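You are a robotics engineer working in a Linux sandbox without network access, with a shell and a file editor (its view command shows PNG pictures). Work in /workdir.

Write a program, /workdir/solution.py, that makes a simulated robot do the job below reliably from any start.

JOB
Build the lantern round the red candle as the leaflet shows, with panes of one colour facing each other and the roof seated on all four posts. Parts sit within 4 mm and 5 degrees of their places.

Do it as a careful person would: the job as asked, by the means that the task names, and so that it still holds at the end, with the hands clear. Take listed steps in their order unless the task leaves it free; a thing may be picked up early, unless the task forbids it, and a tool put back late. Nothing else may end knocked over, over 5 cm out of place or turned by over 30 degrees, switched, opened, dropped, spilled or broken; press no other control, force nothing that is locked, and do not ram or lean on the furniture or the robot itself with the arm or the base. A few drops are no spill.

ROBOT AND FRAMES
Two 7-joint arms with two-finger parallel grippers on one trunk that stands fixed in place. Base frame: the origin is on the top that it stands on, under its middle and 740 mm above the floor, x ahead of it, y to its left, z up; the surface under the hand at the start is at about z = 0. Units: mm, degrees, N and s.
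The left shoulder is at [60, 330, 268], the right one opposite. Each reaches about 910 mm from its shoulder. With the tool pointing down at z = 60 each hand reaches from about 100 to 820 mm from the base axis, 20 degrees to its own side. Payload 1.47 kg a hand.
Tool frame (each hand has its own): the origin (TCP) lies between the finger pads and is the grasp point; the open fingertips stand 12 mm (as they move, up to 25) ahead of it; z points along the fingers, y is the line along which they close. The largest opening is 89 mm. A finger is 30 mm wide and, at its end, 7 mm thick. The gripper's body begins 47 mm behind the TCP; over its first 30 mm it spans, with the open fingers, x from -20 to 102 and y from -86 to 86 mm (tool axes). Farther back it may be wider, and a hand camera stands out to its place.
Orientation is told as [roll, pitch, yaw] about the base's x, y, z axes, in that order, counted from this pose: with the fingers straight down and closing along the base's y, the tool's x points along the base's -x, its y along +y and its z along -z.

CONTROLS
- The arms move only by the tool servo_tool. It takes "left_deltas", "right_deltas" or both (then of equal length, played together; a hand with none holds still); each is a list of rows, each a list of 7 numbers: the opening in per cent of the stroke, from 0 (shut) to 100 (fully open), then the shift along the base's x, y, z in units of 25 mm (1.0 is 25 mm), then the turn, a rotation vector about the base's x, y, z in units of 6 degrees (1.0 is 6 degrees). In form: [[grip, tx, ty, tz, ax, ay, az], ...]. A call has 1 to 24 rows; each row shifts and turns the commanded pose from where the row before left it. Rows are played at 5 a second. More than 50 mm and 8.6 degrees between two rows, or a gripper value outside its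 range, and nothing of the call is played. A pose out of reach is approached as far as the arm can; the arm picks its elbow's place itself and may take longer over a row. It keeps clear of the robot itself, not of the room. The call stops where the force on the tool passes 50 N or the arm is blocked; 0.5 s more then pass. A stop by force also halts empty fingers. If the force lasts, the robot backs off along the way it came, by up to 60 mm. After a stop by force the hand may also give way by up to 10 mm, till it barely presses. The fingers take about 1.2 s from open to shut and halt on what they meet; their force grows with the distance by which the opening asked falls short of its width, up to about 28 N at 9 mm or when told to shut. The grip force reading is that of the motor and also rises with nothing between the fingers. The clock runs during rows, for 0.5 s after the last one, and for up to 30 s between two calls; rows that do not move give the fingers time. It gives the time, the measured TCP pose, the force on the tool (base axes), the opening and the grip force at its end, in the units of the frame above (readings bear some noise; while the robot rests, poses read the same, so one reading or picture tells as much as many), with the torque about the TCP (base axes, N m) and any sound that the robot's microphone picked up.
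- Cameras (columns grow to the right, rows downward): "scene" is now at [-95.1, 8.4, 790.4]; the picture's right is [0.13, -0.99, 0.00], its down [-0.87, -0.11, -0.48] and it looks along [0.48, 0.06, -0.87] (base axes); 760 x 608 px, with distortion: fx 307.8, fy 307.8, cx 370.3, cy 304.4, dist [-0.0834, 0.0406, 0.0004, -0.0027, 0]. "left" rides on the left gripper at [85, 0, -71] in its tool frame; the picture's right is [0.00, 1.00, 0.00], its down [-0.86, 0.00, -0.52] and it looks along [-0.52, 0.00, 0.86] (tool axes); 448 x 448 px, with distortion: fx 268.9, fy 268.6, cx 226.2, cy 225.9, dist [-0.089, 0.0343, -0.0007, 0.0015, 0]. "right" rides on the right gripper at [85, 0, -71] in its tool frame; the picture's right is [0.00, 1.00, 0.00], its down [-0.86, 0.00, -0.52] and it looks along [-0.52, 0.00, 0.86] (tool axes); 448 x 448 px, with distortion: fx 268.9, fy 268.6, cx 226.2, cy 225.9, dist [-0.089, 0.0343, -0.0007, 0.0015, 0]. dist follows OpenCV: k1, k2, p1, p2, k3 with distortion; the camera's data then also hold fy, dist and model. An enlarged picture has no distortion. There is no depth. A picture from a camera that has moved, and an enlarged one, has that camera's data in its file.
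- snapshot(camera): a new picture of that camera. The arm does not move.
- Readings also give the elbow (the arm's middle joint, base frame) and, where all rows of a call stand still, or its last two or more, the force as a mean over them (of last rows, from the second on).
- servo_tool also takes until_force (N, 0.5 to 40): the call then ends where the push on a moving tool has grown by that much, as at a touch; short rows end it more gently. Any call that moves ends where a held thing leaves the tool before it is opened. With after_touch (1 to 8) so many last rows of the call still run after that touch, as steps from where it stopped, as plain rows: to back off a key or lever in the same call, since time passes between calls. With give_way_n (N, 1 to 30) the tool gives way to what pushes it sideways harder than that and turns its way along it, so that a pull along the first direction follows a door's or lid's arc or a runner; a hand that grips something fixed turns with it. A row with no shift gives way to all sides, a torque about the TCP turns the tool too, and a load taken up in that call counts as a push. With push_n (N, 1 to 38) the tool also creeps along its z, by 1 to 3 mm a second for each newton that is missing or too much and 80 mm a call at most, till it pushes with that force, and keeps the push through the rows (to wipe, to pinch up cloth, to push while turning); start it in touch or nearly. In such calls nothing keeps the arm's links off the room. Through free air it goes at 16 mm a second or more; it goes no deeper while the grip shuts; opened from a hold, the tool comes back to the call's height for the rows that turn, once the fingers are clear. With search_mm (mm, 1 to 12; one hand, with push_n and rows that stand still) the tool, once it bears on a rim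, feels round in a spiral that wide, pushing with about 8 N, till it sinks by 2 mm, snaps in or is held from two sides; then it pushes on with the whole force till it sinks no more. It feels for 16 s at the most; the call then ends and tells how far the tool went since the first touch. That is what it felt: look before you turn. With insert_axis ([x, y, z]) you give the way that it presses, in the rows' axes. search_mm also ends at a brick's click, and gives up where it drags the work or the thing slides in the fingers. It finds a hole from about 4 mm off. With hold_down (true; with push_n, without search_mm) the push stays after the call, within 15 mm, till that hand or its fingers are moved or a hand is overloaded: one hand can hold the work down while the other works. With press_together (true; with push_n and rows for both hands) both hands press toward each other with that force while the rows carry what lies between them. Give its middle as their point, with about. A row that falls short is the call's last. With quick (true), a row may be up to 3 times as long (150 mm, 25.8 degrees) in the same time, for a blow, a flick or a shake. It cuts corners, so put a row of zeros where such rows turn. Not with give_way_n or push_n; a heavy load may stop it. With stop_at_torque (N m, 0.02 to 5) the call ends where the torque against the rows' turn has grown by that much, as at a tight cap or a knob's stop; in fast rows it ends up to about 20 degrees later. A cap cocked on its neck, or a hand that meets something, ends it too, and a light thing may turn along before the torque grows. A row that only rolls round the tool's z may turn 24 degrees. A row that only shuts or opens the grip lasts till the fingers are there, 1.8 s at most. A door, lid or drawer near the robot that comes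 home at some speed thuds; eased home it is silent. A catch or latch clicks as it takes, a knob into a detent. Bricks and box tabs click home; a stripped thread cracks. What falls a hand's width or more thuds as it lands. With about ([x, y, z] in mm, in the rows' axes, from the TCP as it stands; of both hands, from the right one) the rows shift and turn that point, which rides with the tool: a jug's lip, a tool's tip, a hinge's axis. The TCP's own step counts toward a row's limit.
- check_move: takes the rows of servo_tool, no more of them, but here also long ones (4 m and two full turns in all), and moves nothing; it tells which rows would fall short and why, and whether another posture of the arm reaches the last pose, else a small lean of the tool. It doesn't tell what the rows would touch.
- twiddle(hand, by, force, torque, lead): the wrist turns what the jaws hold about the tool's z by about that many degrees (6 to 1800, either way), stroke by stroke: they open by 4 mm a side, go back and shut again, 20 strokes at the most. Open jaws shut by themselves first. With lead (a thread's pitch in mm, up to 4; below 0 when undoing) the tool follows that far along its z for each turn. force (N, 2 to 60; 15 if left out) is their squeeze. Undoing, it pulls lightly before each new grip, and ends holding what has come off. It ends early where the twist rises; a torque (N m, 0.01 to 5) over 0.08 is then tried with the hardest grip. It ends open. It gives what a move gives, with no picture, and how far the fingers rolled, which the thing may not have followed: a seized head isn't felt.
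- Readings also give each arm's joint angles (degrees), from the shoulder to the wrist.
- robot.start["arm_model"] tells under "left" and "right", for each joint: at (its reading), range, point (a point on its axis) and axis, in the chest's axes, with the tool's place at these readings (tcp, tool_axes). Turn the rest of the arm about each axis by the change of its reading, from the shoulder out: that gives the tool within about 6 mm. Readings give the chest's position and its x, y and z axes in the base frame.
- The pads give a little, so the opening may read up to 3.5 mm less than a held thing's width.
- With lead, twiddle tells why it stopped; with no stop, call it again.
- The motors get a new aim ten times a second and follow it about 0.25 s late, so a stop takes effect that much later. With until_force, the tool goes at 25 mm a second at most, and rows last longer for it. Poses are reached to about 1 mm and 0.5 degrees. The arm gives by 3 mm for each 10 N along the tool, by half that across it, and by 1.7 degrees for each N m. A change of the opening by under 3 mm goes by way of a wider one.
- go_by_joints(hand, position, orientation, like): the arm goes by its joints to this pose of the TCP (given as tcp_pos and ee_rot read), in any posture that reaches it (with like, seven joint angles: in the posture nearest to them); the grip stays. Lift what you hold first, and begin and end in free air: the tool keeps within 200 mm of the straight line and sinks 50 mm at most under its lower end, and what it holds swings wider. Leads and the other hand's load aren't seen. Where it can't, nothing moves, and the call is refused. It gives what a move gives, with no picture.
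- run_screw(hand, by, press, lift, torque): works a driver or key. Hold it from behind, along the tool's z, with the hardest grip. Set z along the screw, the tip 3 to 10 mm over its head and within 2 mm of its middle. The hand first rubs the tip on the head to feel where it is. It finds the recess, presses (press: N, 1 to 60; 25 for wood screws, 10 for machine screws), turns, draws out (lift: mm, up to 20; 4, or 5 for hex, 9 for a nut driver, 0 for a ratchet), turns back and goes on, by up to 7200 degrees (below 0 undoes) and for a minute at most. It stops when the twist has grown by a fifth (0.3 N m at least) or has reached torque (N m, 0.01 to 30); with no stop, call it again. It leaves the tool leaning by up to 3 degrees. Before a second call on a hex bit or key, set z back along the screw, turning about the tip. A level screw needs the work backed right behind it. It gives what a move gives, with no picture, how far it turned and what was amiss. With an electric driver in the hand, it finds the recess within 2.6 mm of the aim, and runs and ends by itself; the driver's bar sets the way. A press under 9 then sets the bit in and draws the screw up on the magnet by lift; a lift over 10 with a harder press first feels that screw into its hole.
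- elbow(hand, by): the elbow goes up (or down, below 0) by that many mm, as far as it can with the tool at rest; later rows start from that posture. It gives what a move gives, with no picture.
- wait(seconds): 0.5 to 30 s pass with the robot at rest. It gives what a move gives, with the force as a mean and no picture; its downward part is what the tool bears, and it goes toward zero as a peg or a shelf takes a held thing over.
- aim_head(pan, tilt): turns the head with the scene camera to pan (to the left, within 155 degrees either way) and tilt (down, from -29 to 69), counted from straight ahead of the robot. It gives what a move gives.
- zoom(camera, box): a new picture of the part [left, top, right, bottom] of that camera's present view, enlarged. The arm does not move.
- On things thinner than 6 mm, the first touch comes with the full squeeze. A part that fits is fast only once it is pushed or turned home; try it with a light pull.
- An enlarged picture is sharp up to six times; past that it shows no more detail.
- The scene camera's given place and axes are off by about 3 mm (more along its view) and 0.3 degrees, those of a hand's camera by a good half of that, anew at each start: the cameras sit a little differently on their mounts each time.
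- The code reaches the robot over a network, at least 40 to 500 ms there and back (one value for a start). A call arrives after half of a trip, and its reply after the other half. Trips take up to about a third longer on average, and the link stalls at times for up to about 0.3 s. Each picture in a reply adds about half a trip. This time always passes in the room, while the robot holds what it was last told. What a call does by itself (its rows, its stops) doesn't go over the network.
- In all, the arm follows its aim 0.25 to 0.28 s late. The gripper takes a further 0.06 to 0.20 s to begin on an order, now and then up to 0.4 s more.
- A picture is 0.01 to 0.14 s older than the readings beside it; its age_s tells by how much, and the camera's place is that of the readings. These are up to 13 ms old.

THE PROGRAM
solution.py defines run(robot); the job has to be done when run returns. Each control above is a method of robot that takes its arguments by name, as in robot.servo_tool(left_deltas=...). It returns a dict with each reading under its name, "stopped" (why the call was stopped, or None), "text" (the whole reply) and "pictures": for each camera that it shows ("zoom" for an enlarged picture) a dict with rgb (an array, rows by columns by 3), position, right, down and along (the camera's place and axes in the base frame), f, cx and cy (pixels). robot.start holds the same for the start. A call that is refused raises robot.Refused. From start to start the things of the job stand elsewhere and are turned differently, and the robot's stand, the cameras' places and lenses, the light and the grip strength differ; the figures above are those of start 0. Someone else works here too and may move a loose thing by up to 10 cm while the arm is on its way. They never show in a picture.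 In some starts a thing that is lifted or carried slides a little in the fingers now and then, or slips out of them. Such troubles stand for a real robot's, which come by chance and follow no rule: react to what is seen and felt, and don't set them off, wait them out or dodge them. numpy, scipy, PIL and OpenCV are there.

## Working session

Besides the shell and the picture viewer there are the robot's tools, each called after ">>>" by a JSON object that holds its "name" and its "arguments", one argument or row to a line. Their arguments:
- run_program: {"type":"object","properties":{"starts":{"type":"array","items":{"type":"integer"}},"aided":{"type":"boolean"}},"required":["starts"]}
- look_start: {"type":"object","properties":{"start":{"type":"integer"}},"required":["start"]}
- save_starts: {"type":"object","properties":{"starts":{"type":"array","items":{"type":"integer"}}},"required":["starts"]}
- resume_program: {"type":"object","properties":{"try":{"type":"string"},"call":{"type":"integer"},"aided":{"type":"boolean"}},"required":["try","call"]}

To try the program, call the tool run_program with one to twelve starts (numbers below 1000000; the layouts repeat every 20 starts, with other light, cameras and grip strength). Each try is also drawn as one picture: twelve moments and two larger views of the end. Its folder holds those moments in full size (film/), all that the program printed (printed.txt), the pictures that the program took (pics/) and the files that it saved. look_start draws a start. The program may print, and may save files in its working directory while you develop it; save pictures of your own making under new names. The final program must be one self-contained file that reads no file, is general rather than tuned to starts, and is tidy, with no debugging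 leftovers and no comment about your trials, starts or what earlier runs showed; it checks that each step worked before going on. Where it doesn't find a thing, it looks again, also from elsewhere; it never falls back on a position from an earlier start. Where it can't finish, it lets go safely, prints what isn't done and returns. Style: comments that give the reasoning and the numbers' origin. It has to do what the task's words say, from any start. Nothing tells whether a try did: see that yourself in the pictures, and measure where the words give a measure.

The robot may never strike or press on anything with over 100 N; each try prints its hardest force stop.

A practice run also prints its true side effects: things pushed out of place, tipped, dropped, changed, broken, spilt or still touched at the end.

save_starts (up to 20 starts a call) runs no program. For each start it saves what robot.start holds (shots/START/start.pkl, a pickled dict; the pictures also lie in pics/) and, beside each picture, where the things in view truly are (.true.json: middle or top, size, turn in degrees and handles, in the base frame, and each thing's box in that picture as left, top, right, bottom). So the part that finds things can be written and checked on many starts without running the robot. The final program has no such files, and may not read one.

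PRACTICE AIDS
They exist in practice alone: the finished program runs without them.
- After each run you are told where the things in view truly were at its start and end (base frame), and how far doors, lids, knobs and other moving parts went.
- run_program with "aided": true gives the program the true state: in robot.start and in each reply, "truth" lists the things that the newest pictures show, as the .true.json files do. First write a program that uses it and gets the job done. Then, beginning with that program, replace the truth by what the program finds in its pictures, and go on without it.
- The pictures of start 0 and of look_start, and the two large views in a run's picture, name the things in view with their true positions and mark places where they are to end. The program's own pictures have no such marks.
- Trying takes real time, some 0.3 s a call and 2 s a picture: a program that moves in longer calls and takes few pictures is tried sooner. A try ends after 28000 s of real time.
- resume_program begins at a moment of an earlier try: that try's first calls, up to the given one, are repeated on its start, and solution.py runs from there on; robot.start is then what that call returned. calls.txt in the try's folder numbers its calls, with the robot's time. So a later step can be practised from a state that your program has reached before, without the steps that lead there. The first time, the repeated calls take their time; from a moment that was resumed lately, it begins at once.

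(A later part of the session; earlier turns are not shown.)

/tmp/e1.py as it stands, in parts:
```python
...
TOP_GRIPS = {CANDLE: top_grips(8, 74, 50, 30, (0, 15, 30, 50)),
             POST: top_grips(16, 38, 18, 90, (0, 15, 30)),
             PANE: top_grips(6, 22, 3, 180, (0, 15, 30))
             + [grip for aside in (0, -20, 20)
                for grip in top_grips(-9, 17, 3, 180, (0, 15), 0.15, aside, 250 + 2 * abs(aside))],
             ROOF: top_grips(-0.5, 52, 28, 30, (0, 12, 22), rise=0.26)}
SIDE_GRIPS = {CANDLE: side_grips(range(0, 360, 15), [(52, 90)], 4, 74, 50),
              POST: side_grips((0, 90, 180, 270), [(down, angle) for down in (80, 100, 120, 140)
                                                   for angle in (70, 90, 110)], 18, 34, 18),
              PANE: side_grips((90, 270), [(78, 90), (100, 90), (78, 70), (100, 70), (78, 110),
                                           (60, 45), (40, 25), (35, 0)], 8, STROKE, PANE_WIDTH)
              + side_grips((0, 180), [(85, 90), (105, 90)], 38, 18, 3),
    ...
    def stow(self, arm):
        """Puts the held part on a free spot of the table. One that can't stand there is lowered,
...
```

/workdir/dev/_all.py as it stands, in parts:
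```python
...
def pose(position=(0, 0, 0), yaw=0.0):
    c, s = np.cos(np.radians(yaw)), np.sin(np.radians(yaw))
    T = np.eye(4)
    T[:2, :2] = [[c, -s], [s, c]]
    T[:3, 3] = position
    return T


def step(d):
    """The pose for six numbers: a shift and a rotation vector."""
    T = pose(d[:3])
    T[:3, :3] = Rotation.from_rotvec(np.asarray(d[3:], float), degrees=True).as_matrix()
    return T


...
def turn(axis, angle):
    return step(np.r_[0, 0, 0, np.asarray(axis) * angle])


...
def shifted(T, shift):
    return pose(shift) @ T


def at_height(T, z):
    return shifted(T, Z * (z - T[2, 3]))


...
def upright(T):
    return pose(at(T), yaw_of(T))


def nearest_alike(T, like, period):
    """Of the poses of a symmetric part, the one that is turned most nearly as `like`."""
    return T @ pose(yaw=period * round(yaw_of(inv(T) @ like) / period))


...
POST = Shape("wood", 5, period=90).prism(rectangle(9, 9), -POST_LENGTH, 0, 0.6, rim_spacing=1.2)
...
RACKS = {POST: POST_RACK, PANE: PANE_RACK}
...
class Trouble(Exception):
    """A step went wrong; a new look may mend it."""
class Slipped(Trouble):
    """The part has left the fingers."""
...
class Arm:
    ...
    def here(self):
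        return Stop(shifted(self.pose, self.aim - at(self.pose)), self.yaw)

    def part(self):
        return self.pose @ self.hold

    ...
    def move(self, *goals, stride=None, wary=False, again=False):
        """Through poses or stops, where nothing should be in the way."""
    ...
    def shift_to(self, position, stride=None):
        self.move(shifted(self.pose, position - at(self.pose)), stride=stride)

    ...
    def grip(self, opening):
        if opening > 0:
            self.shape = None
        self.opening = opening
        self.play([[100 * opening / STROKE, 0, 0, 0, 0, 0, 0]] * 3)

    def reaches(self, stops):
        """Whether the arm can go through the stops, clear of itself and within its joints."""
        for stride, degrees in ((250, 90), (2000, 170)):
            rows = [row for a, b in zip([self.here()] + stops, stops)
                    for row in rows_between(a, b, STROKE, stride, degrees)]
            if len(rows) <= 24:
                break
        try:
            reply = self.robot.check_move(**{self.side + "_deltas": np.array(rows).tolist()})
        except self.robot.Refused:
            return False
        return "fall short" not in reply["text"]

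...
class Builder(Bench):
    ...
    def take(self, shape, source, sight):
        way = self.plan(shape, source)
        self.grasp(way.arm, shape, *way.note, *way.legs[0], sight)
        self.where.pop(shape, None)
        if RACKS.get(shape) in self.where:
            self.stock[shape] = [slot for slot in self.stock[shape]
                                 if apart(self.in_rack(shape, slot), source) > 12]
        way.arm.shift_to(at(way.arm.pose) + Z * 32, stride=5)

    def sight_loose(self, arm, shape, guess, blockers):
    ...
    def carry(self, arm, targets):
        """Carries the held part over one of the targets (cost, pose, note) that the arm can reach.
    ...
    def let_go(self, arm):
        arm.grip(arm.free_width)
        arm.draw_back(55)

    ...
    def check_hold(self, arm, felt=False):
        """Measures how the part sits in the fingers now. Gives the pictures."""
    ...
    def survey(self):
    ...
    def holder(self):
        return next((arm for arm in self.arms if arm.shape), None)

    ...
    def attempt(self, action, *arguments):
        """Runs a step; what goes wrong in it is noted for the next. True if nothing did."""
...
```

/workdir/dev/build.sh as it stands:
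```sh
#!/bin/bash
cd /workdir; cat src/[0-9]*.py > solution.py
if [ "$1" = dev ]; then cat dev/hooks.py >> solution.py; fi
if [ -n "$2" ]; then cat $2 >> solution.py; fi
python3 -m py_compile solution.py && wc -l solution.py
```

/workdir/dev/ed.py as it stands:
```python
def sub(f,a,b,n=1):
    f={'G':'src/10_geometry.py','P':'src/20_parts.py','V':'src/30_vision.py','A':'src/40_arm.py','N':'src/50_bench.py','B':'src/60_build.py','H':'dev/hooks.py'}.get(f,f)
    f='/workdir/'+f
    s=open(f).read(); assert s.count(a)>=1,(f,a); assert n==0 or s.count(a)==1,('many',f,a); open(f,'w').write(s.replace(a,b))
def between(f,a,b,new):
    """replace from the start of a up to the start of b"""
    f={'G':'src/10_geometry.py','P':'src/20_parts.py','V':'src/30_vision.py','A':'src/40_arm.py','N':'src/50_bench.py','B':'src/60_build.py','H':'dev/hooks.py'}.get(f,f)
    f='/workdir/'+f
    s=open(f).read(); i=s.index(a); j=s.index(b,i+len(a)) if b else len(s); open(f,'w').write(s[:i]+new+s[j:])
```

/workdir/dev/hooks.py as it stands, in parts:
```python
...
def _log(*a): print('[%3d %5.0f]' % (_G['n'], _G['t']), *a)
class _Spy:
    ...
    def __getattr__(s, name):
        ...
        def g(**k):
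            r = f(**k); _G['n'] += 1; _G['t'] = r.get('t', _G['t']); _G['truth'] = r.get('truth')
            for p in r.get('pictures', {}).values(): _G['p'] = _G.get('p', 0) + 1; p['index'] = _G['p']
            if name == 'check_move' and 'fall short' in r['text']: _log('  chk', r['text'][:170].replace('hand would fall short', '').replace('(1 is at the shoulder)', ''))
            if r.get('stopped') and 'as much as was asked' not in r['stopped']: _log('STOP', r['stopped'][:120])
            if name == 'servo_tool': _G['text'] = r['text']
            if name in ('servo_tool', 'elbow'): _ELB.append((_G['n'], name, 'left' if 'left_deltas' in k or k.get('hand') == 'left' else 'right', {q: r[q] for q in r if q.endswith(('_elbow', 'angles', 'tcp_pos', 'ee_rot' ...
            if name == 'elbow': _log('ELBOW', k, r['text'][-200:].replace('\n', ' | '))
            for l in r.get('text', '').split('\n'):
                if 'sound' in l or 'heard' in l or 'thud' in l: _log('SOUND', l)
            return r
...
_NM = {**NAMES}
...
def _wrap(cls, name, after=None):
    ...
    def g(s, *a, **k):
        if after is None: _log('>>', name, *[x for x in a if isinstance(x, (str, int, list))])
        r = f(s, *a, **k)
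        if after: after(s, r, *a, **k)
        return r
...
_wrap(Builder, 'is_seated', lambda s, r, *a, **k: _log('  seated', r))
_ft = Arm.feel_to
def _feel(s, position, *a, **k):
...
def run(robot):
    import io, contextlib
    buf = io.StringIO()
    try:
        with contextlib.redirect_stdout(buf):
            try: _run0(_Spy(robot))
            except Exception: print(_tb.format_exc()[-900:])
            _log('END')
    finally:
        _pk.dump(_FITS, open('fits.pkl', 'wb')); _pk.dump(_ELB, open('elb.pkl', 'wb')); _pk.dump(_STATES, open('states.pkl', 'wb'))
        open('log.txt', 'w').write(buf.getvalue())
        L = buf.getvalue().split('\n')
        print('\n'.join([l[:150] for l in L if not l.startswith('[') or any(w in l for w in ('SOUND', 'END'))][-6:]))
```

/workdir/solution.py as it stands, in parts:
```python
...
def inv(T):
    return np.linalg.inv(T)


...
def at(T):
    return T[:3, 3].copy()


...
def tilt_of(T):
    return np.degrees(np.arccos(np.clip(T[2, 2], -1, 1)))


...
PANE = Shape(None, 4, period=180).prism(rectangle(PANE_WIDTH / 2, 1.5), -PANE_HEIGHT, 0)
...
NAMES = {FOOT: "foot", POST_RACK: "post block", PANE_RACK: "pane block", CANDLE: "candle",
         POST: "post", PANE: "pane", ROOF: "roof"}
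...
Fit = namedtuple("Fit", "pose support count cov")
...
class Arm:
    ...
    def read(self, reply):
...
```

```bash
cd /workdir && echo "G,P,V,A,N,B,H,S='G','P','V','A','N','B','H','src/35_stray.py'" >> dev/ed.py && cat >> /tmp/e1.py <<'EOF'
sub(B, "best = Fit(part, 0.3, 0, None)", "best = Fit(part, 0.5, 0, None)     # the right pose gets 0.65 or more, wrong ones under 0.5")
EOF
python3 /tmp/e1.py && dev/build.sh dev && python3 -c "import ast;ast.parse(open('/workdir/solution.py').read())" && cat dev/lib.py | head -30 && cat > /tmp/t.py <<'EOF'
import sys; sys.path.insert(0,'/workdir/dev')
from lib import *
import time
print({NAMES[k]:(len(TOP_GRIPS[k]),len(SIDE_GRIPS[k])) for k in TOP_GRIPS})
for g in SIDE_GRIPS[PANE][:16]: print(at(g.hand).round(), round(tilt_of(g.hand)), g.cost, inv(g.hand)[:3,2].round(2))
EOF
cd dev && python3 /tmp/t.py
```

```text
2273 solution.py
import glob,json,pickle,cv2,numpy as np,sys
np.set_printoptions(precision=2,suppress=True,linewidth=170)
src=''.join(open(f).read() for f in sorted(glob.glob('/workdir/src/[1-9]*.py')))
open('/workdir/dev/_all.py','w').write(src)
sys.path.insert(0,'/workdir/dev')
from _all import *
import _all as S
def pic(f):
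    c=json.load(open(f[:-4]+'.json'));c['rgb']=cv2.imread(f)[:,:,::-1].copy();return c
def draw(view,shape,T,blockers=(),im=None,k=2):
    if im is None: im=cv2.resize(view.rgb.clip(0,255).astype(np.uint8)[:,:,::-1],None,fx=k,fy=k,interpolation=cv2.INTER_CUBIC)
    e=Edges(shape,T,view,blockers,np.zeros(6))
    if e.count:
        off,_,cl=e.nearest(1.2)
        for p,o,c,s in zip(e.pixel,off,cl,e.scale):
            cv2.circle(im,tuple(int(round(x)) for x in ((p+.5)*k-.5)),1,(0,255,0) if abs(o)<.7+.12*s and c>.25 else (255,0,255),-1)
    return im
SH={v:k for k,v in NAMES.items()}
def fits(run):
    R='/workdir/runs/'+run+'/'
    files=[f for f in sorted(glob.glob(R+'pics/*.png'),key=lambda f:int(f.split('/')[-1].split('_')[0])) if not f.split('/')[-1].startswith('000_')]
    for n,who,name,guess,recs,spread,bl,res in pickle.load(open(R+'fits.pkl','rb')):
        mk=lambda recs=recs:[View(pic(files[i-1]),m,[Box(*b) for b in own],w) for i,m,own,w in recs]
        yield dict(n=n,who=who,name=name,shape=SH.get(name),guess=guess,views=mk,spread=spread,bl=[Box(*b) for b in bl],res=Fit(*res))
def drops(run='019'):
    for R in sorted(glob.glob(f'/workdir/runs/{run}_start*'),key=lambda s:int(s.split('start')[-1])):
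        files=[f for f in sorted(glob.glob(R+'/pics/*.png'),key=lambda f:int(f.split('/')[-1].split('_')[0])) if not f.split('/')[-1].startswith('000_')]
        try: D=pickle.load(open(R+'/drops.pkl','rb'))
        except OSError: continue
        for name,near,recs,things,far,truth in D:
{'candle': (84, 48), 'post': (20, 96), 'pane': (28, 40), 'roof': (60, 0)}
[ -0.  -8. -78.] 90 0.0 [ 1. -0.  0.]
[ -0.  -8. -78.] 90 90.0 [-1. -0.  0.]
[  -0.   -8. -100.] 90 0.0 [ 1. -0.  0.]
[  -0.   -8. -100.] 90 90.0 [-1. -0.  0.]
[ -0.  -8. -75.] 70 80.0 [ 0.94 -0.    0.34]
[ -0.  -8. -75.] 70 170.0 [-0.94 -0.    0.34]
[ -0.  -8. -97.] 70 80.0 [ 0.94 -0.    0.34]
[ -0.  -8. -97.] 70 170.0 [-0.94 -0.    0.34]
[ -0.  -8. -81.] 110 80.0 [ 0.94 -0.   -0.34]
[ -0.  -8. -81.] 110 170.0 [-0.94 -0.   -0.34]
[ -0.  -6. -54.] 45 180.0 [ 0.71 -0.    0.71]
[ -0.  -6. -54.] 45 270.0 [-0.71 -0.    0.71]
[ -0.  -3. -33.] 25 260.0 [ 0.42 -0.    0.91]
[ -0.  -3. -33.] 25 350.0 [-0.42 -0.    0.91]
[  0.   0. -27.] 0 360.0 [ 0. -0.  1.]
[  0.   0. -27.] 0 450.0 [-0.  0.  1.]
```

```bash
cd /workdir && cat > dev/drop3.py <<'EOF'

# recovery drill: a part is dropped over its block again and again, and picked up till it could be put in
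_D = {}
def _drop(s, arm):
    shape = arm.shape
    home = _D['home']
    ok = s.carry(arm, [(0, home @ pose(yaw=y), True) for y in range(0, 360, shape.period)])
    goal = nearest_alike(home, arm.part(), shape.period) if ok else upright(arm.part())
    arm.move(at_height(goal, home[2, 3] + _rng.uniform(70, 160)) @ step(np.r_[_rng.normal(size=2) * 3, 0, _rng.normal(size=3)]) @ inv(arm.hold))
    near = at(arm.pose); arm.grip(arm.free_width); _log('DROP', _NM[shape], near)
    _D['steps'] = 0; _D['n'] += 1; s.vain_searches = 0
    raise Slipped(shape, near)
def _install(s, arm, key):
    s.check_hold(arm)
    if _D['n']: print('RECOVERED', _NM[arm.shape], _D['steps'])
    if _D['n'] >= _COUNT:
        _D['steps'] = 99
        if arm.shape is PANE: _drop(s, arm)
        return s.stow(arm)
    _drop(s, arm)
Builder.install = _install
_take0 = Builder.take
def _take(s, shape, source, sight):
    if _D['home'] is None: _D['home'] = source
    _take0(s, shape, source, sight)
Builder.take = _take
def _build(s):
    global _rng
    robot = s.robot
    _rng = np.random.default_rng(int(abs(robot.start['left_contact_force'][0] * 1000 + robot.start['left_tcp_pos'][0] * 77)) + _SEED)
    s.survey()
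    for kind in _KINDS:
        s.next_part = lambda: kind
        _D.update(home=None, n=0, steps=0); s.vain_searches = 0
        while _D['steps'] < 12 and s.vain_searches < 2 and _D['n'] <= _COUNT:
            _D['steps'] += 1
            if not s.attempt(s.advance): s.attempt(s.back_off)
        if _D['steps'] < 99 and _D['n'] <= _COUNT: print('FAILED', _NM[kind], _D['n'])
        if s.holder(): s.attempt(s.stow, s.holder())
Builder.build = _build
_COUNT = 3; _KINDS = (POST, PANE); _SEED = 0
EOF
python3 - <<'EOF'
import sys; sys.path.insert(0,'/workdir/dev')
from ed import *
sub(H,"_log('>>', name, *[x for x in a if isinstance(x, (str, int, list))])","_log('>>', name, *[x for x in a if isinstance(x, (str, int))])")
sub(H,"_log('ELBOW', k, r['text'][-200:].replace('\\n', ' | '))","_log('ELBOW', k['hand'])")
sub(H,"if not l.startswith('[') or any(w in l for w in ('SOUND', 'END'))][-6:]","if (not l.startswith('[') or any(w in l for w in ('SOUND', 'END'))) and 'slipped out' not in l][-8:]")
EOF
cat dev/build.sh; dev/build.sh dev dev/drop3.py
```

```text
#!/bin/bash
cd /workdir; cat src/[0-9]*.py > solution.py
if [ "$1" = dev ]; then cat dev/hooks.py >> solution.py; fi
if [ -n "$2" ]; then cat $2 >> solution.py; fi
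python3 -m py_compile solution.py && wc -l solution.py
2314 solution.py
```

>>> {"name": "run_program", "arguments": {
  "starts": [1,5,9,12]
}}

```text
start 1: the program ran to its end; ended at 1115 s after 825 calls; force stops 0; side effects: ln pane block tipped; picture: runs/023_start1/film.png
truly, at the start (base frame, mm): lantern foot middle [238.0, -70.0, 12.0], turned -34.0 degrees; pillar candle middle [258.0, 91.0, 40.0], turned 104.0 degrees; grooved post middle [416.0, 308.0, 83.0], turned 95.0 degrees; grooved post middle [421.0, 254.0, 83.0], turned -175.0 degrees; grooved post middle [426.0, 199.0, 83.0], turned 5.0 degrees; grooved post middle [431.0, 144.0, 83.0], turned -175.0 degrees; amber pane middle [430.0, -264.0, 68.0], turned 5.0 degrees; frosted pane middle [434.0, -308.0, 68.0], turned 5.0 degrees; amber pane middle [442.0, -396.0, 68.0], turned 5.0 degrees; frosted pane middle [438.0, -348.0, 68.0], turned 5.0 degrees; lantern roof middle [213.0, -287.0, 33.0], turned 56.0 degrees; pane block middle [436.0, -328.0, 15.0], turned -85.0 degrees; post block middle [424.0, 226.0, 15.0], turned -85.0 degrees; leaflet middle [623.0, -19.0, 133.0], turned -93.0 degrees; wooden lid middle [638.0, 370.0, 79.0], turned -96.0 degrees
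truly, at the end (base frame, mm): lantern foot middle [238.0, -70.0, 12.0], turned -34.0 degrees; pillar candle middle [258.0, 92.0, 40.0], turned 104.0 degrees; grooved post middle [416.0, 308.0, 83.0], turned 95.0 degrees; grooved post middle [421.0, 253.0, 83.0], turned -178.0 degrees; grooved post middle [426.0, 199.0, 83.0], turned 5.0 degrees; grooved post middle [459.0, 100.0, 13.0], turned -62.0 degrees; amber pane middle [338.0, -267.0, 49.0], turned -122.0 degrees; frosted pane middle [373.0, -293.0, 49.0], turned -122.0 degrees; amber pane middle [430.0, -322.0, 100.0], turned -172.0 degrees; frosted pane middle [411.0, -313.0, 49.0], turned -120.0 degrees; lantern roof middle [213.0, -287.0, 33.0], turned 56.0 degrees; pane block middle [361.0, -355.0, 55.0], turned -33.0 degrees; wooden lid middle [638.0, 370.0, 79.0], turned -96.0 degrees; post block middle [424.0, 226.0, 15.0], turned -85.0 degrees
RECOVERED pane 3
Trouble: the pane block isn't where it was.
Trouble: the pane block isn't standing anywhere in sight.
Trouble: the pane block isn't standing anywhere in sight.
FAILED pane 3
Not in place: candle, post, post, post, post, pane, pane, pane, pane, roof.
[825  1115] END

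start 5: the program ran to its end; ended at 812 s after 520 calls; force stops 0; side effects: none; picture: runs/023_start5/film.png
truly, at the start (base frame, mm): lantern foot middle [348.0, 14.0, 12.0], turned 6.0 degrees; pillar candle middle [257.0, 243.0, 40.0], turned -4.0 degrees; grooved post middle [344.0, 288.0, 83.0], turned 127.0 degrees; grooved post middle [377.0, 244.0, 83.0], turned -143.0 degrees; grooved post middle [410.0, 200.0, 83.0], turned 37.0 degrees; grooved post middle [444.0, 157.0, 83.0], turned -143.0 degrees; amber pane middle [454.0, -205.0, 68.0], turned 0.0 degrees; frosted pane middle [454.0, -249.0, 68.0], turned 0.0 degrees; amber pane middle [453.0, -337.0, 68.0], turned 0.0 degrees; frosted pane middle [453.0, -289.0, 68.0], turned 0.0 degrees; lantern roof middle [163.0, -101.0, 33.0], turned 40.0 degrees; post block middle [394.0, 222.0, 15.0], turned -53.0 degrees; pane block middle [454.0, -269.0, 15.0], turned -90.0 degrees; leaflet middle [626.0, -14.0, 133.0], turned -90.0 degrees
truly, at the end (base frame, mm): lantern foot middle [348.0, 14.0, 12.0], turned 6.0 degrees; pillar candle middle [257.0, 243.0, 40.0], turned -4.0 degrees; grooved post middle [344.0, 288.0, 83.0], turned 127.0 degrees; grooved post middle [377.0, 244.0, 83.0], turned -143.0 degrees; grooved post middle [410.0, 200.0, 83.0], turned 37.0 degrees; grooved post middle [179.0, 90.0, 75.0], turned 60.0 degrees; amber pane middle [220.0, 49.0, 55.0], turned -174.0 degrees; frosted pane middle [454.0, -249.0, 68.0], turned 0.0 degrees; amber pane middle [456.0, -75.0, 15.0], turned 93.0 degrees; frosted pane middle [454.0, -289.0, 68.0], turned 0.0 degrees; lantern roof middle [163.0, -101.0, 33.0], turned 40.0 degrees; wooden lid middle [638.0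, 420.0, 79.0], turned -96.0 degrees; pane block middle [454.0, -269.0, 15.0], turned -90.0 degrees; post block middle [394.0, 222.0, 15.0], turned -53.0 degrees
[336   511] SOUND heard: thud
RECOVERED pane 2
RECOVERED pane 2
RECOVERED pane 3
[514   805] SOUND heard: thud, thud
Not in place: candle, post, post, post, post, pane, pane, pane, pane, roof.
[520   812] END

start 9: the program ran to its end; ended at 1026 s after 699 calls; force stops 0; side effects: none; picture: runs/023_start9/film.png
truly, at the start (base frame, mm): lantern foot middle [339.0, 34.0, 12.0], turned -14.0 degrees; pillar candle middle [100.0, 93.0, 40.0], turned 11.0 degrees; grooved post middle [297.0, 371.0, 83.0], turned 88.0 degrees; grooved post middle [295.0, 316.0, 83.0], turned 178.0 degrees; grooved post middle [293.0, 261.0, 83.0], turned -2.0 degrees; grooved post middle [291.0, 206.0, 83.0], turned 178.0 degrees; amber pane middle [374.0, -145.0, 68.0], turned 1.0 degrees; frosted pane middle [374.0, -189.0, 68.0], turned 1.0 degrees; amber pane middle [376.0, -277.0, 68.0], turned 1.0 degrees; frosted pane middle [375.0, -230.0, 68.0], turned 1.0 degrees; lantern roof middle [179.0, -187.0, 33.0], turned 3.0 degrees; pane block middle [375.0, -210.0, 15.0], turned -89.0 degrees; post block middle [294.0, 288.0, 15.0], turned -92.0 degrees; leaflet middle [555.0, -19.0, 133.0], turned -93.0 degrees; wooden lid middle [588.0, 420.0, 79.0], turned -96.0 degrees; candle middle [588.0, 420.0, 40.0], turned -96.0 degrees
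truly, at the end (base frame, mm): lantern foot middle [339.0, 34.0, 12.0], turned -14.0 degrees; pillar candle middle [100.0, 93.0, 40.0], turned 11.0 degrees; grooved post middle [298.0, 371.0, 83.0], turned 89.0 degrees; grooved post middle [296.0, 316.0, 83.0], turned 179.0 degrees; grooved post middle [295.0, 260.0, 83.0], turned -1.0 degrees; grooved post middle [179.0, -30.0, 75.0], turned 0.0 degrees; amber pane middle [374.0, -145.0, 68.0], turned 1.0 degrees; frosted pane middle [374.0, -189.0, 68.0], turned 1.0 degrees; amber pane middle [365.0, -250.0, 83.0], turned 0.0 degrees; frosted pane middle [375.0, -229.0, 68.0], turned 1.0 degrees; lantern roof middle [179.0, -187.0, 33.0], turned 3.0 degrees; wooden lid middle [588.0, 420.0, 79.0], turned -96.0 degrees; post block middle [296.0, 288.0, 15.0], turned -91.0 degrees; wooden lid middle [613.0, 515.0, 79.0], turned -82.0 degrees; candle middle [588.0, 420.0, 40.0], turned -96.0 degrees
RECOVERED post 3
RECOVERED pane 3
RECOVERED pane 3
[594   864] SOUND heard: thud
RECOVERED pane 3
Not in place: candle, post, post, post, post, pane, pane, pane, pane, roof.
[699  1026] END

start 12: the program ran to its end; ended at 846 s after 545 calls; force stops 0; side effects: none; picture: runs/023_start12/film.png
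truly, at the start (base frame, mm): lantern foot middle [410.0, -47.0, 12.0], turned -101.0 degrees; pillar candle middle [194.0, 17.0, 40.0], turned -11.0 degrees; grooved post middle [444.0, 287.0, 83.0], turned 62.0 degrees; grooved post middle [418.0, 239.0, 83.0], turned 152.0 degrees; grooved post middle [393.0, 190.0, 83.0], turned -28.0 degrees; grooved post middle [367.0, 141.0, 83.0], turned 152.0 degrees; amber pane middle [391.0, -212.0, 68.0], turned 6.0 degrees; frosted pane middle [396.0, -256.0, 68.0], turned 6.0 degrees; amber pane middle [406.0, -343.0, 68.0], turned 6.0 degrees; frosted pane middle [401.0, -296.0, 68.0], turned 6.0 degrees; lantern roof middle [222.0, -151.0, 33.0], turned -86.0 degrees; pane block middle [398.0, -276.0, 15.0], turned -84.0 degrees; post block middle [406.0, 214.0, 15.0], turned -118.0 degrees; leaflet middle [627.0, 48.0, 133.0], turned -88.0 degrees
truly, at the end (base frame, mm): lantern foot middle [410.0, -47.0, 12.0], turned -101.0 degrees; pillar candle middle [194.0, 17.0, 40.0], turned -11.0 degrees; grooved post middle [444.0, 287.0, 83.0], turned 62.0 degrees; grooved post middle [240.0, 148.0, 75.0], turned -90.0 degrees; grooved post middle [343.0, 227.0, 9.0], turned 160.0 degrees; grooved post middle [439.0, 145.0, 9.0], turned 107.0 degrees; amber pane middle [407.0, -412.0, 18.0], turned 6.0 degrees; frosted pane middle [396.0, -254.0, 68.0], turned 7.0 degrees; amber pane middle [404.0, -65.0, 26.0], turned -11.0 degrees; frosted pane middle [400.0, -296.0, 68.0], turned 6.0 degrees; lantern roof middle [222.0, -151.0, 33.0], turned -86.0 degrees; pane block middle [398.0, -276.0, 15.0], turned -84.0 degrees; wooden lid middle [638.0, 420.0, 79.0], turned -96.0 degrees; post block middle [405.0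, 214.0, 15.0], turned -118.0 degrees
RECOVERED pane 2
[398   606] SOUND heard: thud
RECOVERED pane 3
[484   741] SOUND heard: thud
RECOVERED pane 2
Not in place: candle, post, post, post, post, pane, pane, pane, pane, roof.
[545   846] END
```

```bash
cd /workdir; for s in 1 5 9 12; do echo == $s; grep -v "  fit \|@state" runs/023_start$s/log.txt | grep "DROP\|^Trouble\|scouted\|>> hand_over\|>> stow\|RECOV\|FAILED\|SOUND" | grep -v "slipped out" | sed 's/np.float64//; s/array//' | cut -c1-100 | awk '/scouted/{n++; if(n%2==1 && $4+0>0.62 || 0) next} {print}'; done
```

```text
== 1
[102   118] DROP post [426.2 139.8 234.4]
[128   160]   scouted 0.79 (([425.1 , 140.18, 105.34]), (0.05190657504774457))
RECOVERED post 2
[148   199] SOUND heard: thud
[148   199] DROP post [430.9 142.7 279.3]
[173   241]   scouted 0.71 (([494.37, 184.16,   8.74]), (89.04588656109603))
[183   265] >> hand_over
RECOVERED post 3
[213   306] SOUND heard: thud
[213   306] DROP post [428.7 149.7 227.3]
[250   369]   scouted 0.80 (([437.43,  67.98,  26.96]), (75.84222461121286))
[260   396] >> hand_over
[289   448]   scouted 0.83 (([450.96,  68.45,  26.27]), (76.43606758895802))
[300   476] >> hand_over
RECOVERED post 5
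[332   518] >> stow
[367   572] SOUND heard: thud
[367   572] DROP pane [ 438.4 -393.6  269.3]
[432   658]   scouted 0.88 (([ 431.13, -396.69,   76.96]), (12.100014063937357))
RECOVERED pane 2
[449   693] DROP pane [263.  -33.6 217. ]
[485   744]   scouted 0.85 (([291.74,  19.95,  16.54]), (103.64880936144259))
[507   787] >> hand_over
RECOVERED pane 3
[543   842] DROP pane [ 439.  -392.8  224.6]
[609   929]   scouted 0.87 (([ 429.15, -321.09,  100.51]), (99.404739088417))
Trouble: the pane block isn't where it was.
Trouble: the pane block isn't standing anywhere in sight.
Trouble: the pane block isn't standing anywhere in sight.
FAILED pane 3
== 5
[ 89    97] SOUND heard: thud
[ 89    97] DROP post [442.5 162.2 259.9]
[114   143]   scouted 0.82 (([482.41,  75.54,  10.57]), (89.89444852737613))
[124   167] >> hand_over
RECOVERED post 3
[155   210] DROP post [443.3 155.3 261.9]
[194   269]   scouted 0.82 (([369.82, 126.15,  29.24]), (75.62247481897668))
[205   300] >> hand_over
RECOVERED post 3
[237   342] SOUND heard: thud
[237   342] DROP post [443.2 157.1 264.1]
[271   402]   scouted 0.83 (([478.35,  97.27,  28.9 ]), (74.86421867640678))
[281   430] >> hand_over
RECOVERED post 3
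[307   465] >> stow
[336   511] SOUND heard: thud
[336   511] DROP pane [ 449.3 -331.7  276.2]
[372   564]   scouted 0.86 (([ 463.89, -335.29,   77.49]), (15.967640442875705))
RECOVERED pane 2
[388   597] DROP pane [347.2 -33.  211.3]
[415   644]   scouted 0.89 (([457.6 , -75.08,  15.55]), (89.19532756714176))
RECOVERED pane 2
[436   684] DROP pane [ 447.7 -329.1  250.1]
[473   735]   scouted 0.92 (([ 447.04, -387.26,   21.92]), (69.86684215541322))
[487   768] >> hand_over
RECOVERED pane 3
[514   805] SOUND heard: thud, thud
[514   805] DROP pane [339.6  63.5 251.5]
== 9
[ 95   108] SOUND heard: thud
[ 95   108] DROP post [293.7 208.2 283.7]
[159   191]   scouted 0.85 (([269.22, 219.12,  93.36]), (22.547198973542685))
RECOVERED post 2
[182   238] SOUND heard: thud
[182   238] DROP post [290.7 207.4 271.6]
[253   331]   scouted 0.86 (([294.16, 205.65,  83.27]), (0.1420687519623693))
RECOVERED post 2
[274   369] SOUND heard: thud
[274   369] DROP post [284.7 205.7 286.3]
[330   445]   scouted 0.93 (([367.98, 249.65,  10.47]), (89.83866659942919))
[341   476] >> hand_over
RECOVERED post 3
[366   511] >> stow
[400   566] DROP pane [ 381.3 -279.1  250.5]
[449   632]   scouted 0.90 (([ 381.63, -348.68,   18.1 ]), (106.03952336122327))
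[466   666] >> hand_over
RECOVERED pane 3
[495   710] DROP pane [ 377.8 -272.3  212.3]
[549   787]   scouted 0.88 (([ 371.6 , -247.5 ,   85.24]), (24.527692552474736))
[565   823] >> hand_over
RECOVERED pane 3
[594   864] SOUND heard: thud
[594   864] DROP pane [ 373.2 -276.6  283.4]
[647   938]   scouted 0.76 (([ 389.43, -249.98,   83.56]), (25.64104394870975))
[663   971] >> hand_over
RECOVERED pane 3
[692  1014] DROP pane [ 375.8 -276.2  218.6]
== 12
[ 92   112] DROP post [367.4 138.7 235.8]
[139   180]   scouted 0.76 (([355.46, 156.22,  92.85]), (16.297587281833565))
RECOVERED post 2
[164   230] SOUND heard: thud
[164   230] DROP post [359.5 137.8 292.6]
[203   292]   scouted 0.91 (([439.32, 145.49,   9.79]), (90.01789310503145))
RECOVERED post 2
[227   337] SOUND heard: thud
[227   337] DROP post [366.9 141.2 291. ]
[271   397]   scouted 0.95 (([343.1 , 226.91,   9.34]), (89.88152085881643))
RECOVERED post 2
[291   435] >> stow
[328   494] DROP pane [ 404.4 -340.9  265.1]
[381   567]   scouted 0.82 (([ 404.66, -340.25,   68.98]), (0.08536157870107876))
RECOVERED pane 2
[398   606] SOUND heard: thud
[398   606] DROP pane [ 412.4 -339.9  271.2]
[447   674]   scouted 0.75 (([ 415.75, -403.08,   19.68]), (73.26727258228989))
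[458   702] >> hand_over
RECOVERED pane 3
[484   741] SOUND heard: thud
[484   741] DROP pane [418.5  -0.  227.9]
[515   795]   scouted 0.89 (([404.01, -64.3 ,  26.09]), (89.7665602305396))
RECOVERED pane 2
[542   842] DROP pane [ 399.2 -345.1  244.2]
```

```bash
cd /workdir && grep -v "@state\|ELBOW" runs/023_start1/log.txt | awk -F'[][ ]+' '$2>=432 && $2<=546' | cut -c1-200 | grep -v "pick_out\|<listcomp>\|chk" | head -50; sed -n 535,546p runs/023_start1/calls.txt | cut -c1-200
```

```text
[432   658]   scouted 0.88 (array([ 431.13, -396.69,   76.96]), np.float64(12.100014063937357))
[432   658] >> fetch_loose
[433   658]   plan right cost 97 [(array([ 430., -406.,  215.]), -175, 'tilt 5'), (array([ 424., -401.,  130.]), -175, 'tilt 5'), (array([266., -31., 138.]), -214, 'tilt 15')]
[437   672]   fit sight_loose pane s0.73 n102 d [-0.79 -0.46  0.28  0.65 -0.37  0.77] at [ 420.3 -401.2  136.1] -174.5
[439   673]   fit sight_loose pane s0.71 n102 d [-0.21 -0.13  0.06  0.05 -0.14  0.1 ] at [ 420.4 -401.   136.2] -174.4
[440   676]   feel grasp False lowest 113.89 off [ 0.3  -0.94  0.78] F [0.2 0.6 0.5]
[441   678]   feel grasp False lowest 105.66 off [-0.78 -0.55 -0.45] F [-0.4  0.7  0. ]
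[447   689]   fit check_hold pane s0.90 n89 d [ 0.11 -1.11 -1.53  0.02 -1.16 -0.01] at [263.5 -28.1 304.2] 146.1
[447   689]   hold [ 4.27 -1.11  4.18  0.02 13.75 -0.01] w 2.8
[449   693] DROP pane [263.  -33.6 217. ]
[449   693] >> back_off
[450   695] >> find_stray amber
[450   695] >> scout 210 amber
[471   716]   scouted 0.86 (array([291.7 ,  19.85,  15.89]), np.float64(103.491271545233))
[471   716] >> scout 160 amber
[485   744]   scouted 0.85 (array([291.74,  19.95,  16.54]), np.float64(103.64880936144259))
[485   744] >> fetch_loose
[485   744] >> park
[496   768]   plan left cost 546 [(array([277.,  -4., 113.]), 58, 'tilt 6'), (array([282.,   4.,  29.]), 58, 'tilt 6'), (array([310.,  40., 380.]), 270, 'tilt 55')]
[500   776]   fit sight_loose pane s0.92 n116 d [-1.51 -0.66 -0.66  0.66  0.07  0.12] at [323.8  67.7   1.9] 148.1
[502   777]   fit sight_loose pane s0.91 n115 d [ 0.2  -0.07 -0.14 -0.13 -0.04  0.17] at [323.5  67.7   1.9] 148.3
[505   783]   feel grasp False lowest 15.89 off [-0.53 -0.17  0.96] F [ 0.1  0.3 -0.2]
[507   787] >> hand_over
[511   797]   fit check_hold pane s0.92 n117 d [-1.5  -0.76  1.17 -0.03 -0.5  -0.22] at [308.9 -31.6 421.1] -0.4
[511   797]   hold [ 74.4   -1.5  -36.89   0.13 109.75  -0.63] w 85.7
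[524   811]   fit sight_loose pane s0.98 n82 d [ 0.02  1.61 -0.83  0.01  0.37 -0.08] at [308.9 -29.9 422. ] -0.3
[526   812]   fit sight_loose pane s0.96 n122 d [ 0.01 -0.14 -0.14 -0.04  0.29 -0.  ] at [308.9 -29.9 421.8] -0.1
[527   816]   feel grasp False lowest 417.60 off [ 1.09 -0.67  0.14] F [-0.4 -0.9 -0.2]
[528   817]   feel grasp False lowest 413.80 off [-0.17 -0.47  0.4 ] F [ 0.4  0.4 -0.6]
[529   820]   let go pane top at [308.86 -31.56 421.14] on foot [ 71.36 -39.04 421.14] tilt 54.5 F [-0.5  0.4  0.4]
[531   823] >> park
[539   832]   fit check_hold pane s0.93 n94 d [-1.    1.1   0.24  0.11 -1.71  0.06] at [263.2 -26.7 305.4] -34.3
[539   832]   hold [ 0.98 -1.1   6.09 -0.11  1.28  0.06] w 2.5
[543   842] DROP pane [ 439.  -392.8  224.6]
[543   842] >> back_off
[543   842] >> find_stray amber
[543   842] >> scout 210 amber
535 827.9 s servo_tool
536 829.1 s elbow
537 829.2 s check_move
538 832.5 s servo_tool
539 832.6 s zoom
540 832.8 s check_move
541 838.6 s servo_tool
542 840.5 s servo_tool
543 842.1 s servo_tool
544 842.2 s check_move
545 844.0 s servo_tool
546 845.7 s elbow
```

View /workdir/runs/023_start1/film.png

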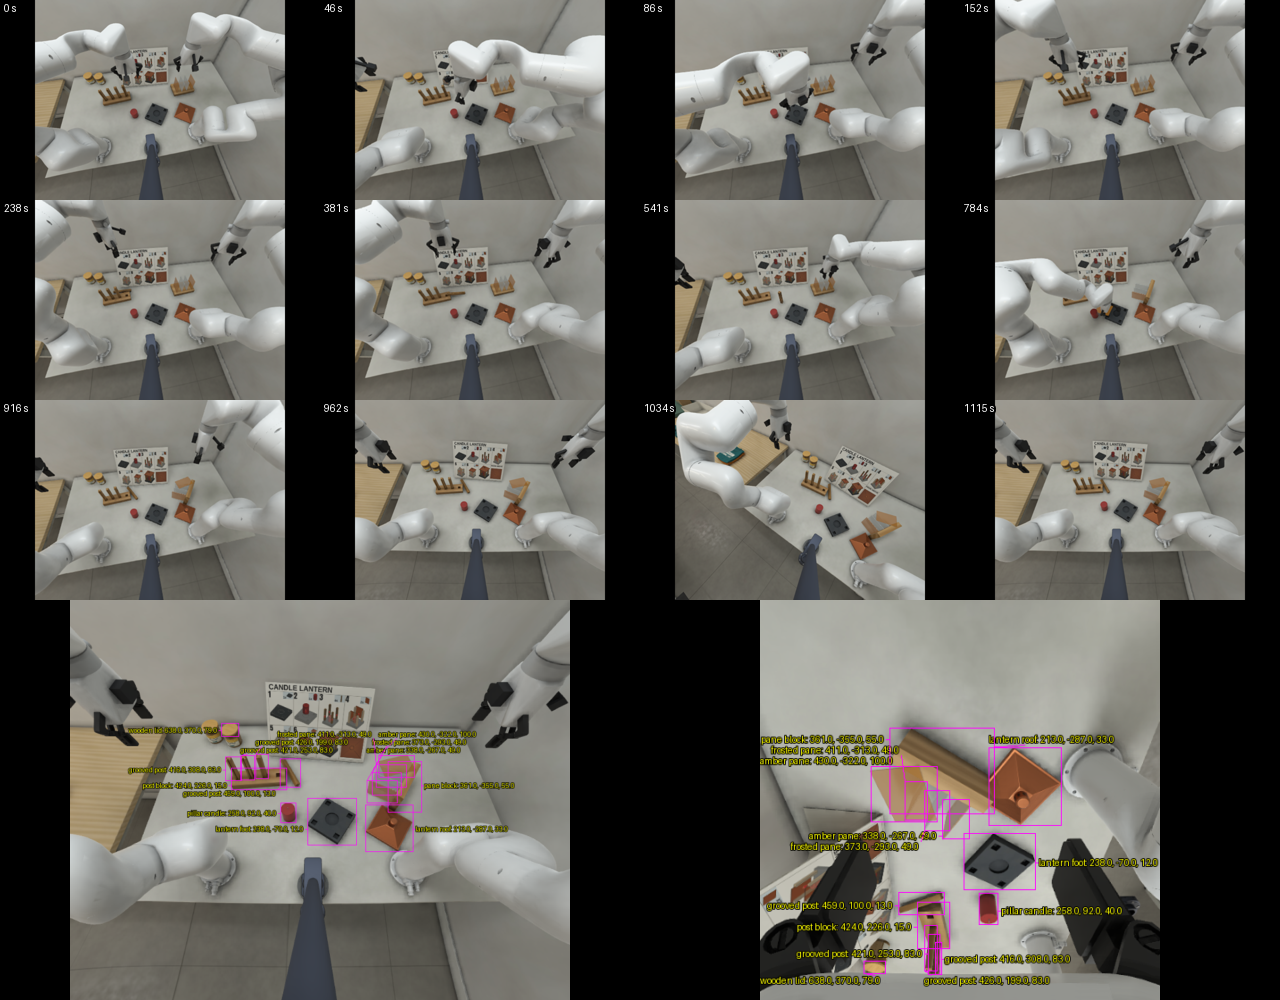

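```bash
cd /workdir/runs/023_start1 && ls fit_43[2-9]* fit_44* fit_471* | awk -F_ '!s[$2]++' && python3 - <<'EOF'
import cv2,glob,numpy as np
fs=[sorted(glob.glob(p))[0] for p in ('fit_432*','fit_437*','fit_447*','fit_471*')]
a=[cv2.imread(f) for f in fs]
print([x.shape for x in a])
top=np.hstack([a[0][:,:896],a[1],a[2]]); bot=a[3][:,:1792]
bot=np.hstack([bot,np.zeros((448,1792-bot.shape[1],3),np.uint8)])
cv2.imwrite('/tmp/m.png',cv2.resize(np.vstack([top,bot]),None,fx=.8,fy=.8))
EOF
sed -n 441,449p calls.txt
```

```text
fit_432_098_pick_out_pane.jpg
fit_437_100_sight_loose_pane.jpg
fit_439_101_sight_loose_pane.jpg
fit_447_102_check_hold_pane.jpg
fit_471_103_pick_out_pane.jpg
[(448, 1792, 3), (448, 448, 3), (448, 448, 3), (448, 1792, 3)]
441 677.5 s servo_tool
442 679.3 s servo_tool
443 681.7 s servo_tool
444 681.9 s check_move
445 687.3 s servo_tool
446 689.1 s servo_tool
447 689.2 s zoom
448 691.2 s servo_tool
449 692.8 s servo_tool
```

View /tmp/m.png

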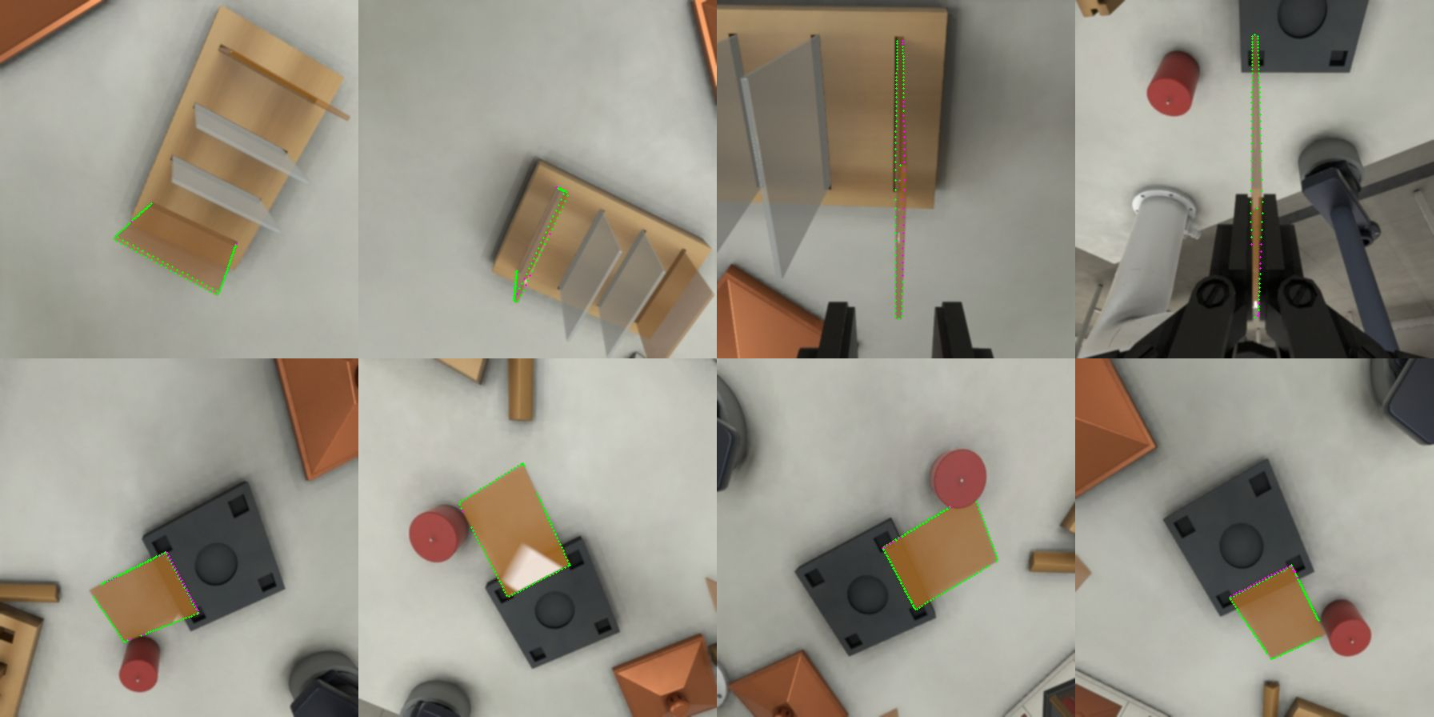

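```bash
cd /workdir && cat > solution.py <<'EOF'
def run(robot):
    r = robot.wait(seconds=0.5)
    print({k: v for k, v in r.items() if k.startswith('right') and ('force' in k or 'tcp' in k or 'torque' in k)})
    robot.zoom(camera="right", box=[0, 0, 448, 448])
    for i in range(4):
        r = robot.servo_tool(right_deltas=[[0, 0, 0, 0.3, 0, 0, 0]] * 5 + [[0] * 7] * 3)
        print({k: v for k, v in r.items() if k.startswith('right') and ('force' in k or 'tcp' in k or 'torque' in k)})
    robot.zoom(camera="right", box=[0, 0, 448, 448])
EOF
```

```text
(no output)
```

>>> {"name": "resume_program", "arguments": {
  "try": "023_start1",
  "call": 443
}}

```text
start 1: the program ran to its end; ended at 684 s after 7 calls; force stops 0; side effects: ln pane2 is still touched; picture: runs/024_start1/film.png
truly, at the start (base frame, mm): lantern foot middle [238.0, -70.0, 12.0], turned -34.0 degrees; pillar candle middle [258.0, 91.0, 40.0], turned 104.0 degrees; grooved post middle [416.0, 308.0, 83.0], turned 95.0 degrees; grooved post middle [421.0, 254.0, 83.0], turned -175.0 degrees; grooved post middle [426.0, 199.0, 83.0], turned 5.0 degrees; grooved post middle [431.0, 144.0, 83.0], turned -175.0 degrees; amber pane middle [430.0, -264.0, 68.0], turned 5.0 degrees; frosted pane middle [434.0, -308.0, 68.0], turned 5.0 degrees; amber pane middle [442.0, -396.0, 68.0], turned 5.0 degrees; frosted pane middle [438.0, -348.0, 68.0], turned 5.0 degrees; lantern roof middle [213.0, -287.0, 33.0], turned 56.0 degrees; pane block middle [436.0, -328.0, 15.0], turned -85.0 degrees; post block middle [424.0, 226.0, 15.0], turned -85.0 degrees; leaflet middle [623.0, -19.0, 133.0], turned -93.0 degrees; wooden lid middle [638.0, 370.0, 79.0], turned -96.0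 degrees
truly, at the end (base frame, mm): lantern foot middle [238.0, -70.0, 12.0], turned -34.0 degrees; pillar candle middle [258.0, 91.0, 40.0], turned 104.0 degrees; grooved post middle [416.0, 308.0, 83.0], turned 95.0 degrees; grooved post middle [421.0, 253.0, 83.0], turned -177.0 degrees; grooved post middle [426.0, 199.0, 83.0], turned 5.0 degrees; grooved post middle [494.0, 180.0, 9.0], turned -9.0 degrees; amber pane middle [430.0, -264.0, 68.0], turned 5.0 degrees; frosted pane middle [434.0, -308.0, 68.0], turned 5.0 degrees; amber pane middle [444.0, -396.0, 250.0], turned 6.0 degrees; frosted pane middle [438.0, -349.0, 68.0], turned 5.0 degrees; lantern roof middle [213.0, -287.0, 33.0], turned 56.0 degrees; pane block middle [436.0, -328.0, 15.0], turned -85.0 degrees
{'right_tcp_pos': [426.4, -400.4, 155.2], 'right_contact_force': [-0.6, 0.3, -0.9], 'right_mean force': [0.15, 0.18, -0.88], 'right_wrist_torque': [0.02, 0.01, 0.03], 'right_finger_force': 18.6}
{'right_tcp_pos': [425.8, -401.3, 192.7], 'right_contact_force': [-0.4, 0.3, -0.8], 'right_mean force': [-0.13, -0.06, -0.65], 'right_wrist_torque': [-0.01, -0.01, -0.01], 'right_finger_force': 19.0}
{'right_tcp_pos': [425.6, -401.5, 230.0], 'right_contact_force': [0.5, -0.7, -0.9], 'right_mean force': [-0.36, 0.04, -0.43], 'right_wrist_torque': [0.01, 0.05, 0.02], 'right_finger_force': 19.8}
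{'right_tcp_pos': [426.7, -400.3, 267.6], 'right_contact_force': [-0.1, -0.3, -1.6], 'right_mean force': [-0.04, 0.2, -0.52], 'right_wrist_torque': [-0.06, 0.01, -0.01], 'right_finger_force': 19.3}
{'right_tcp_pos': [426.9, -400.6, 305.4], 'right_contact_force': [-0.2, 0.1, -1.0], 'right_mean force': [0.11, 0.0, -0.84], 'right_wrist_torque': [0.04, 0.05, -0.01], 'right_finger_force': 19.4}
```

```bash
cd /workdir && cat > /tmp/e2.py <<'EOF'
import sys; sys.path.insert(0,'/workdir/dev')
from ed import *
sub(B, '''        way.arm.shift_to(at(way.arm.pose) + Z * 32, stride=5)
''', '''        self.lift(way.arm)

    def lift(self, arm):
        """Lifts the held part clear of its block. One that fell back into it may be wedged, and
        bring the block along; then it is put back and rocked loose."""
        shape, start = arm.shape, arm.here().pose
        for angle in (4, 8, 12):
            arm.shift_to(at(start) + 32 * Z, stride=5)
            # A post or a pane weighs under 0.8 N; one end of a block adds over 1.5 N.
            if shape not in RACKS or arm.weigh() < 1.6:
                return
            arm.move(start, start @ turn(Y, angle), start @ turn(Y, -angle), start, stride=3)
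        self.let_go(arm)
        self.lost[shape] = at(start)
        raise Trouble(f"the {NAMES[shape]} is stuck")
''')
sub(A, '''    def reaches(self, stops):''', '''    def weigh(self):
        self.read(self.robot.wait(seconds=1.5))
        return -self.force[2]

    def reaches(self, stops):''')
sub(H, "_ft = Arm.feel_to", "_wrap(Arm, 'weigh', lambda s, r: _log('  weigh %.2f' % r, _NM.get(s.shape)))\n_ft = Arm.feel_to")
EOF
python3 /tmp/e2.py && sed -e 's/step(np.r_\[_rng.normal(size=2) \* 3, 0, _rng.normal(size=3)\])/step(np.r_[_rng.choice([-1, 1]) * _rng.uniform(1.5, 6), 0, 0, 0, _rng.normal(), 0])/' -e 's/_COUNT = 3; _KINDS = (POST, PANE)/_COUNT = 6; _KINDS = (PANE,)/' -e "s/_D\['home'\] = source/_D['home'] = upright(source)/" dev/drop3.py > dev/drop4.py && python3 - <<'EOF'
s=open('/workdir/dev/drop4.py').read()
s=s.replace("[(0, home @ pose(yaw=y), True)","[(0, shifted(home, 100 * Z) @ pose(yaw=y), True)").replace("    near = at(arm.pose); arm.grip","    s.check_hold(arm); g2 = goal if not ok else at_height(goal, arm.part()[2, 3]) @ step([_rng.choice([-1, 1]) * _rng.uniform(1.5, 6), 0, 0, 0, _rng.normal(), 0]); arm.move(g2 @ inv(arm.hold), stride=3)\n    near = at(arm.pose); arm.grip")
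open('/workdir/dev/drop4.py','w').write(s)
s=open('/workdir/dev/drop3.py').read()
s=s.replace("[(0, home @ pose(yaw=y), True)","[(0, shifted(home, 100 * Z) @ pose(yaw=y), True)")
open('/workdir/dev/drop3.py','w').write(s)
EOF
dev/build.sh dev dev/drop4.py
```

```text
2334 solution.py
```

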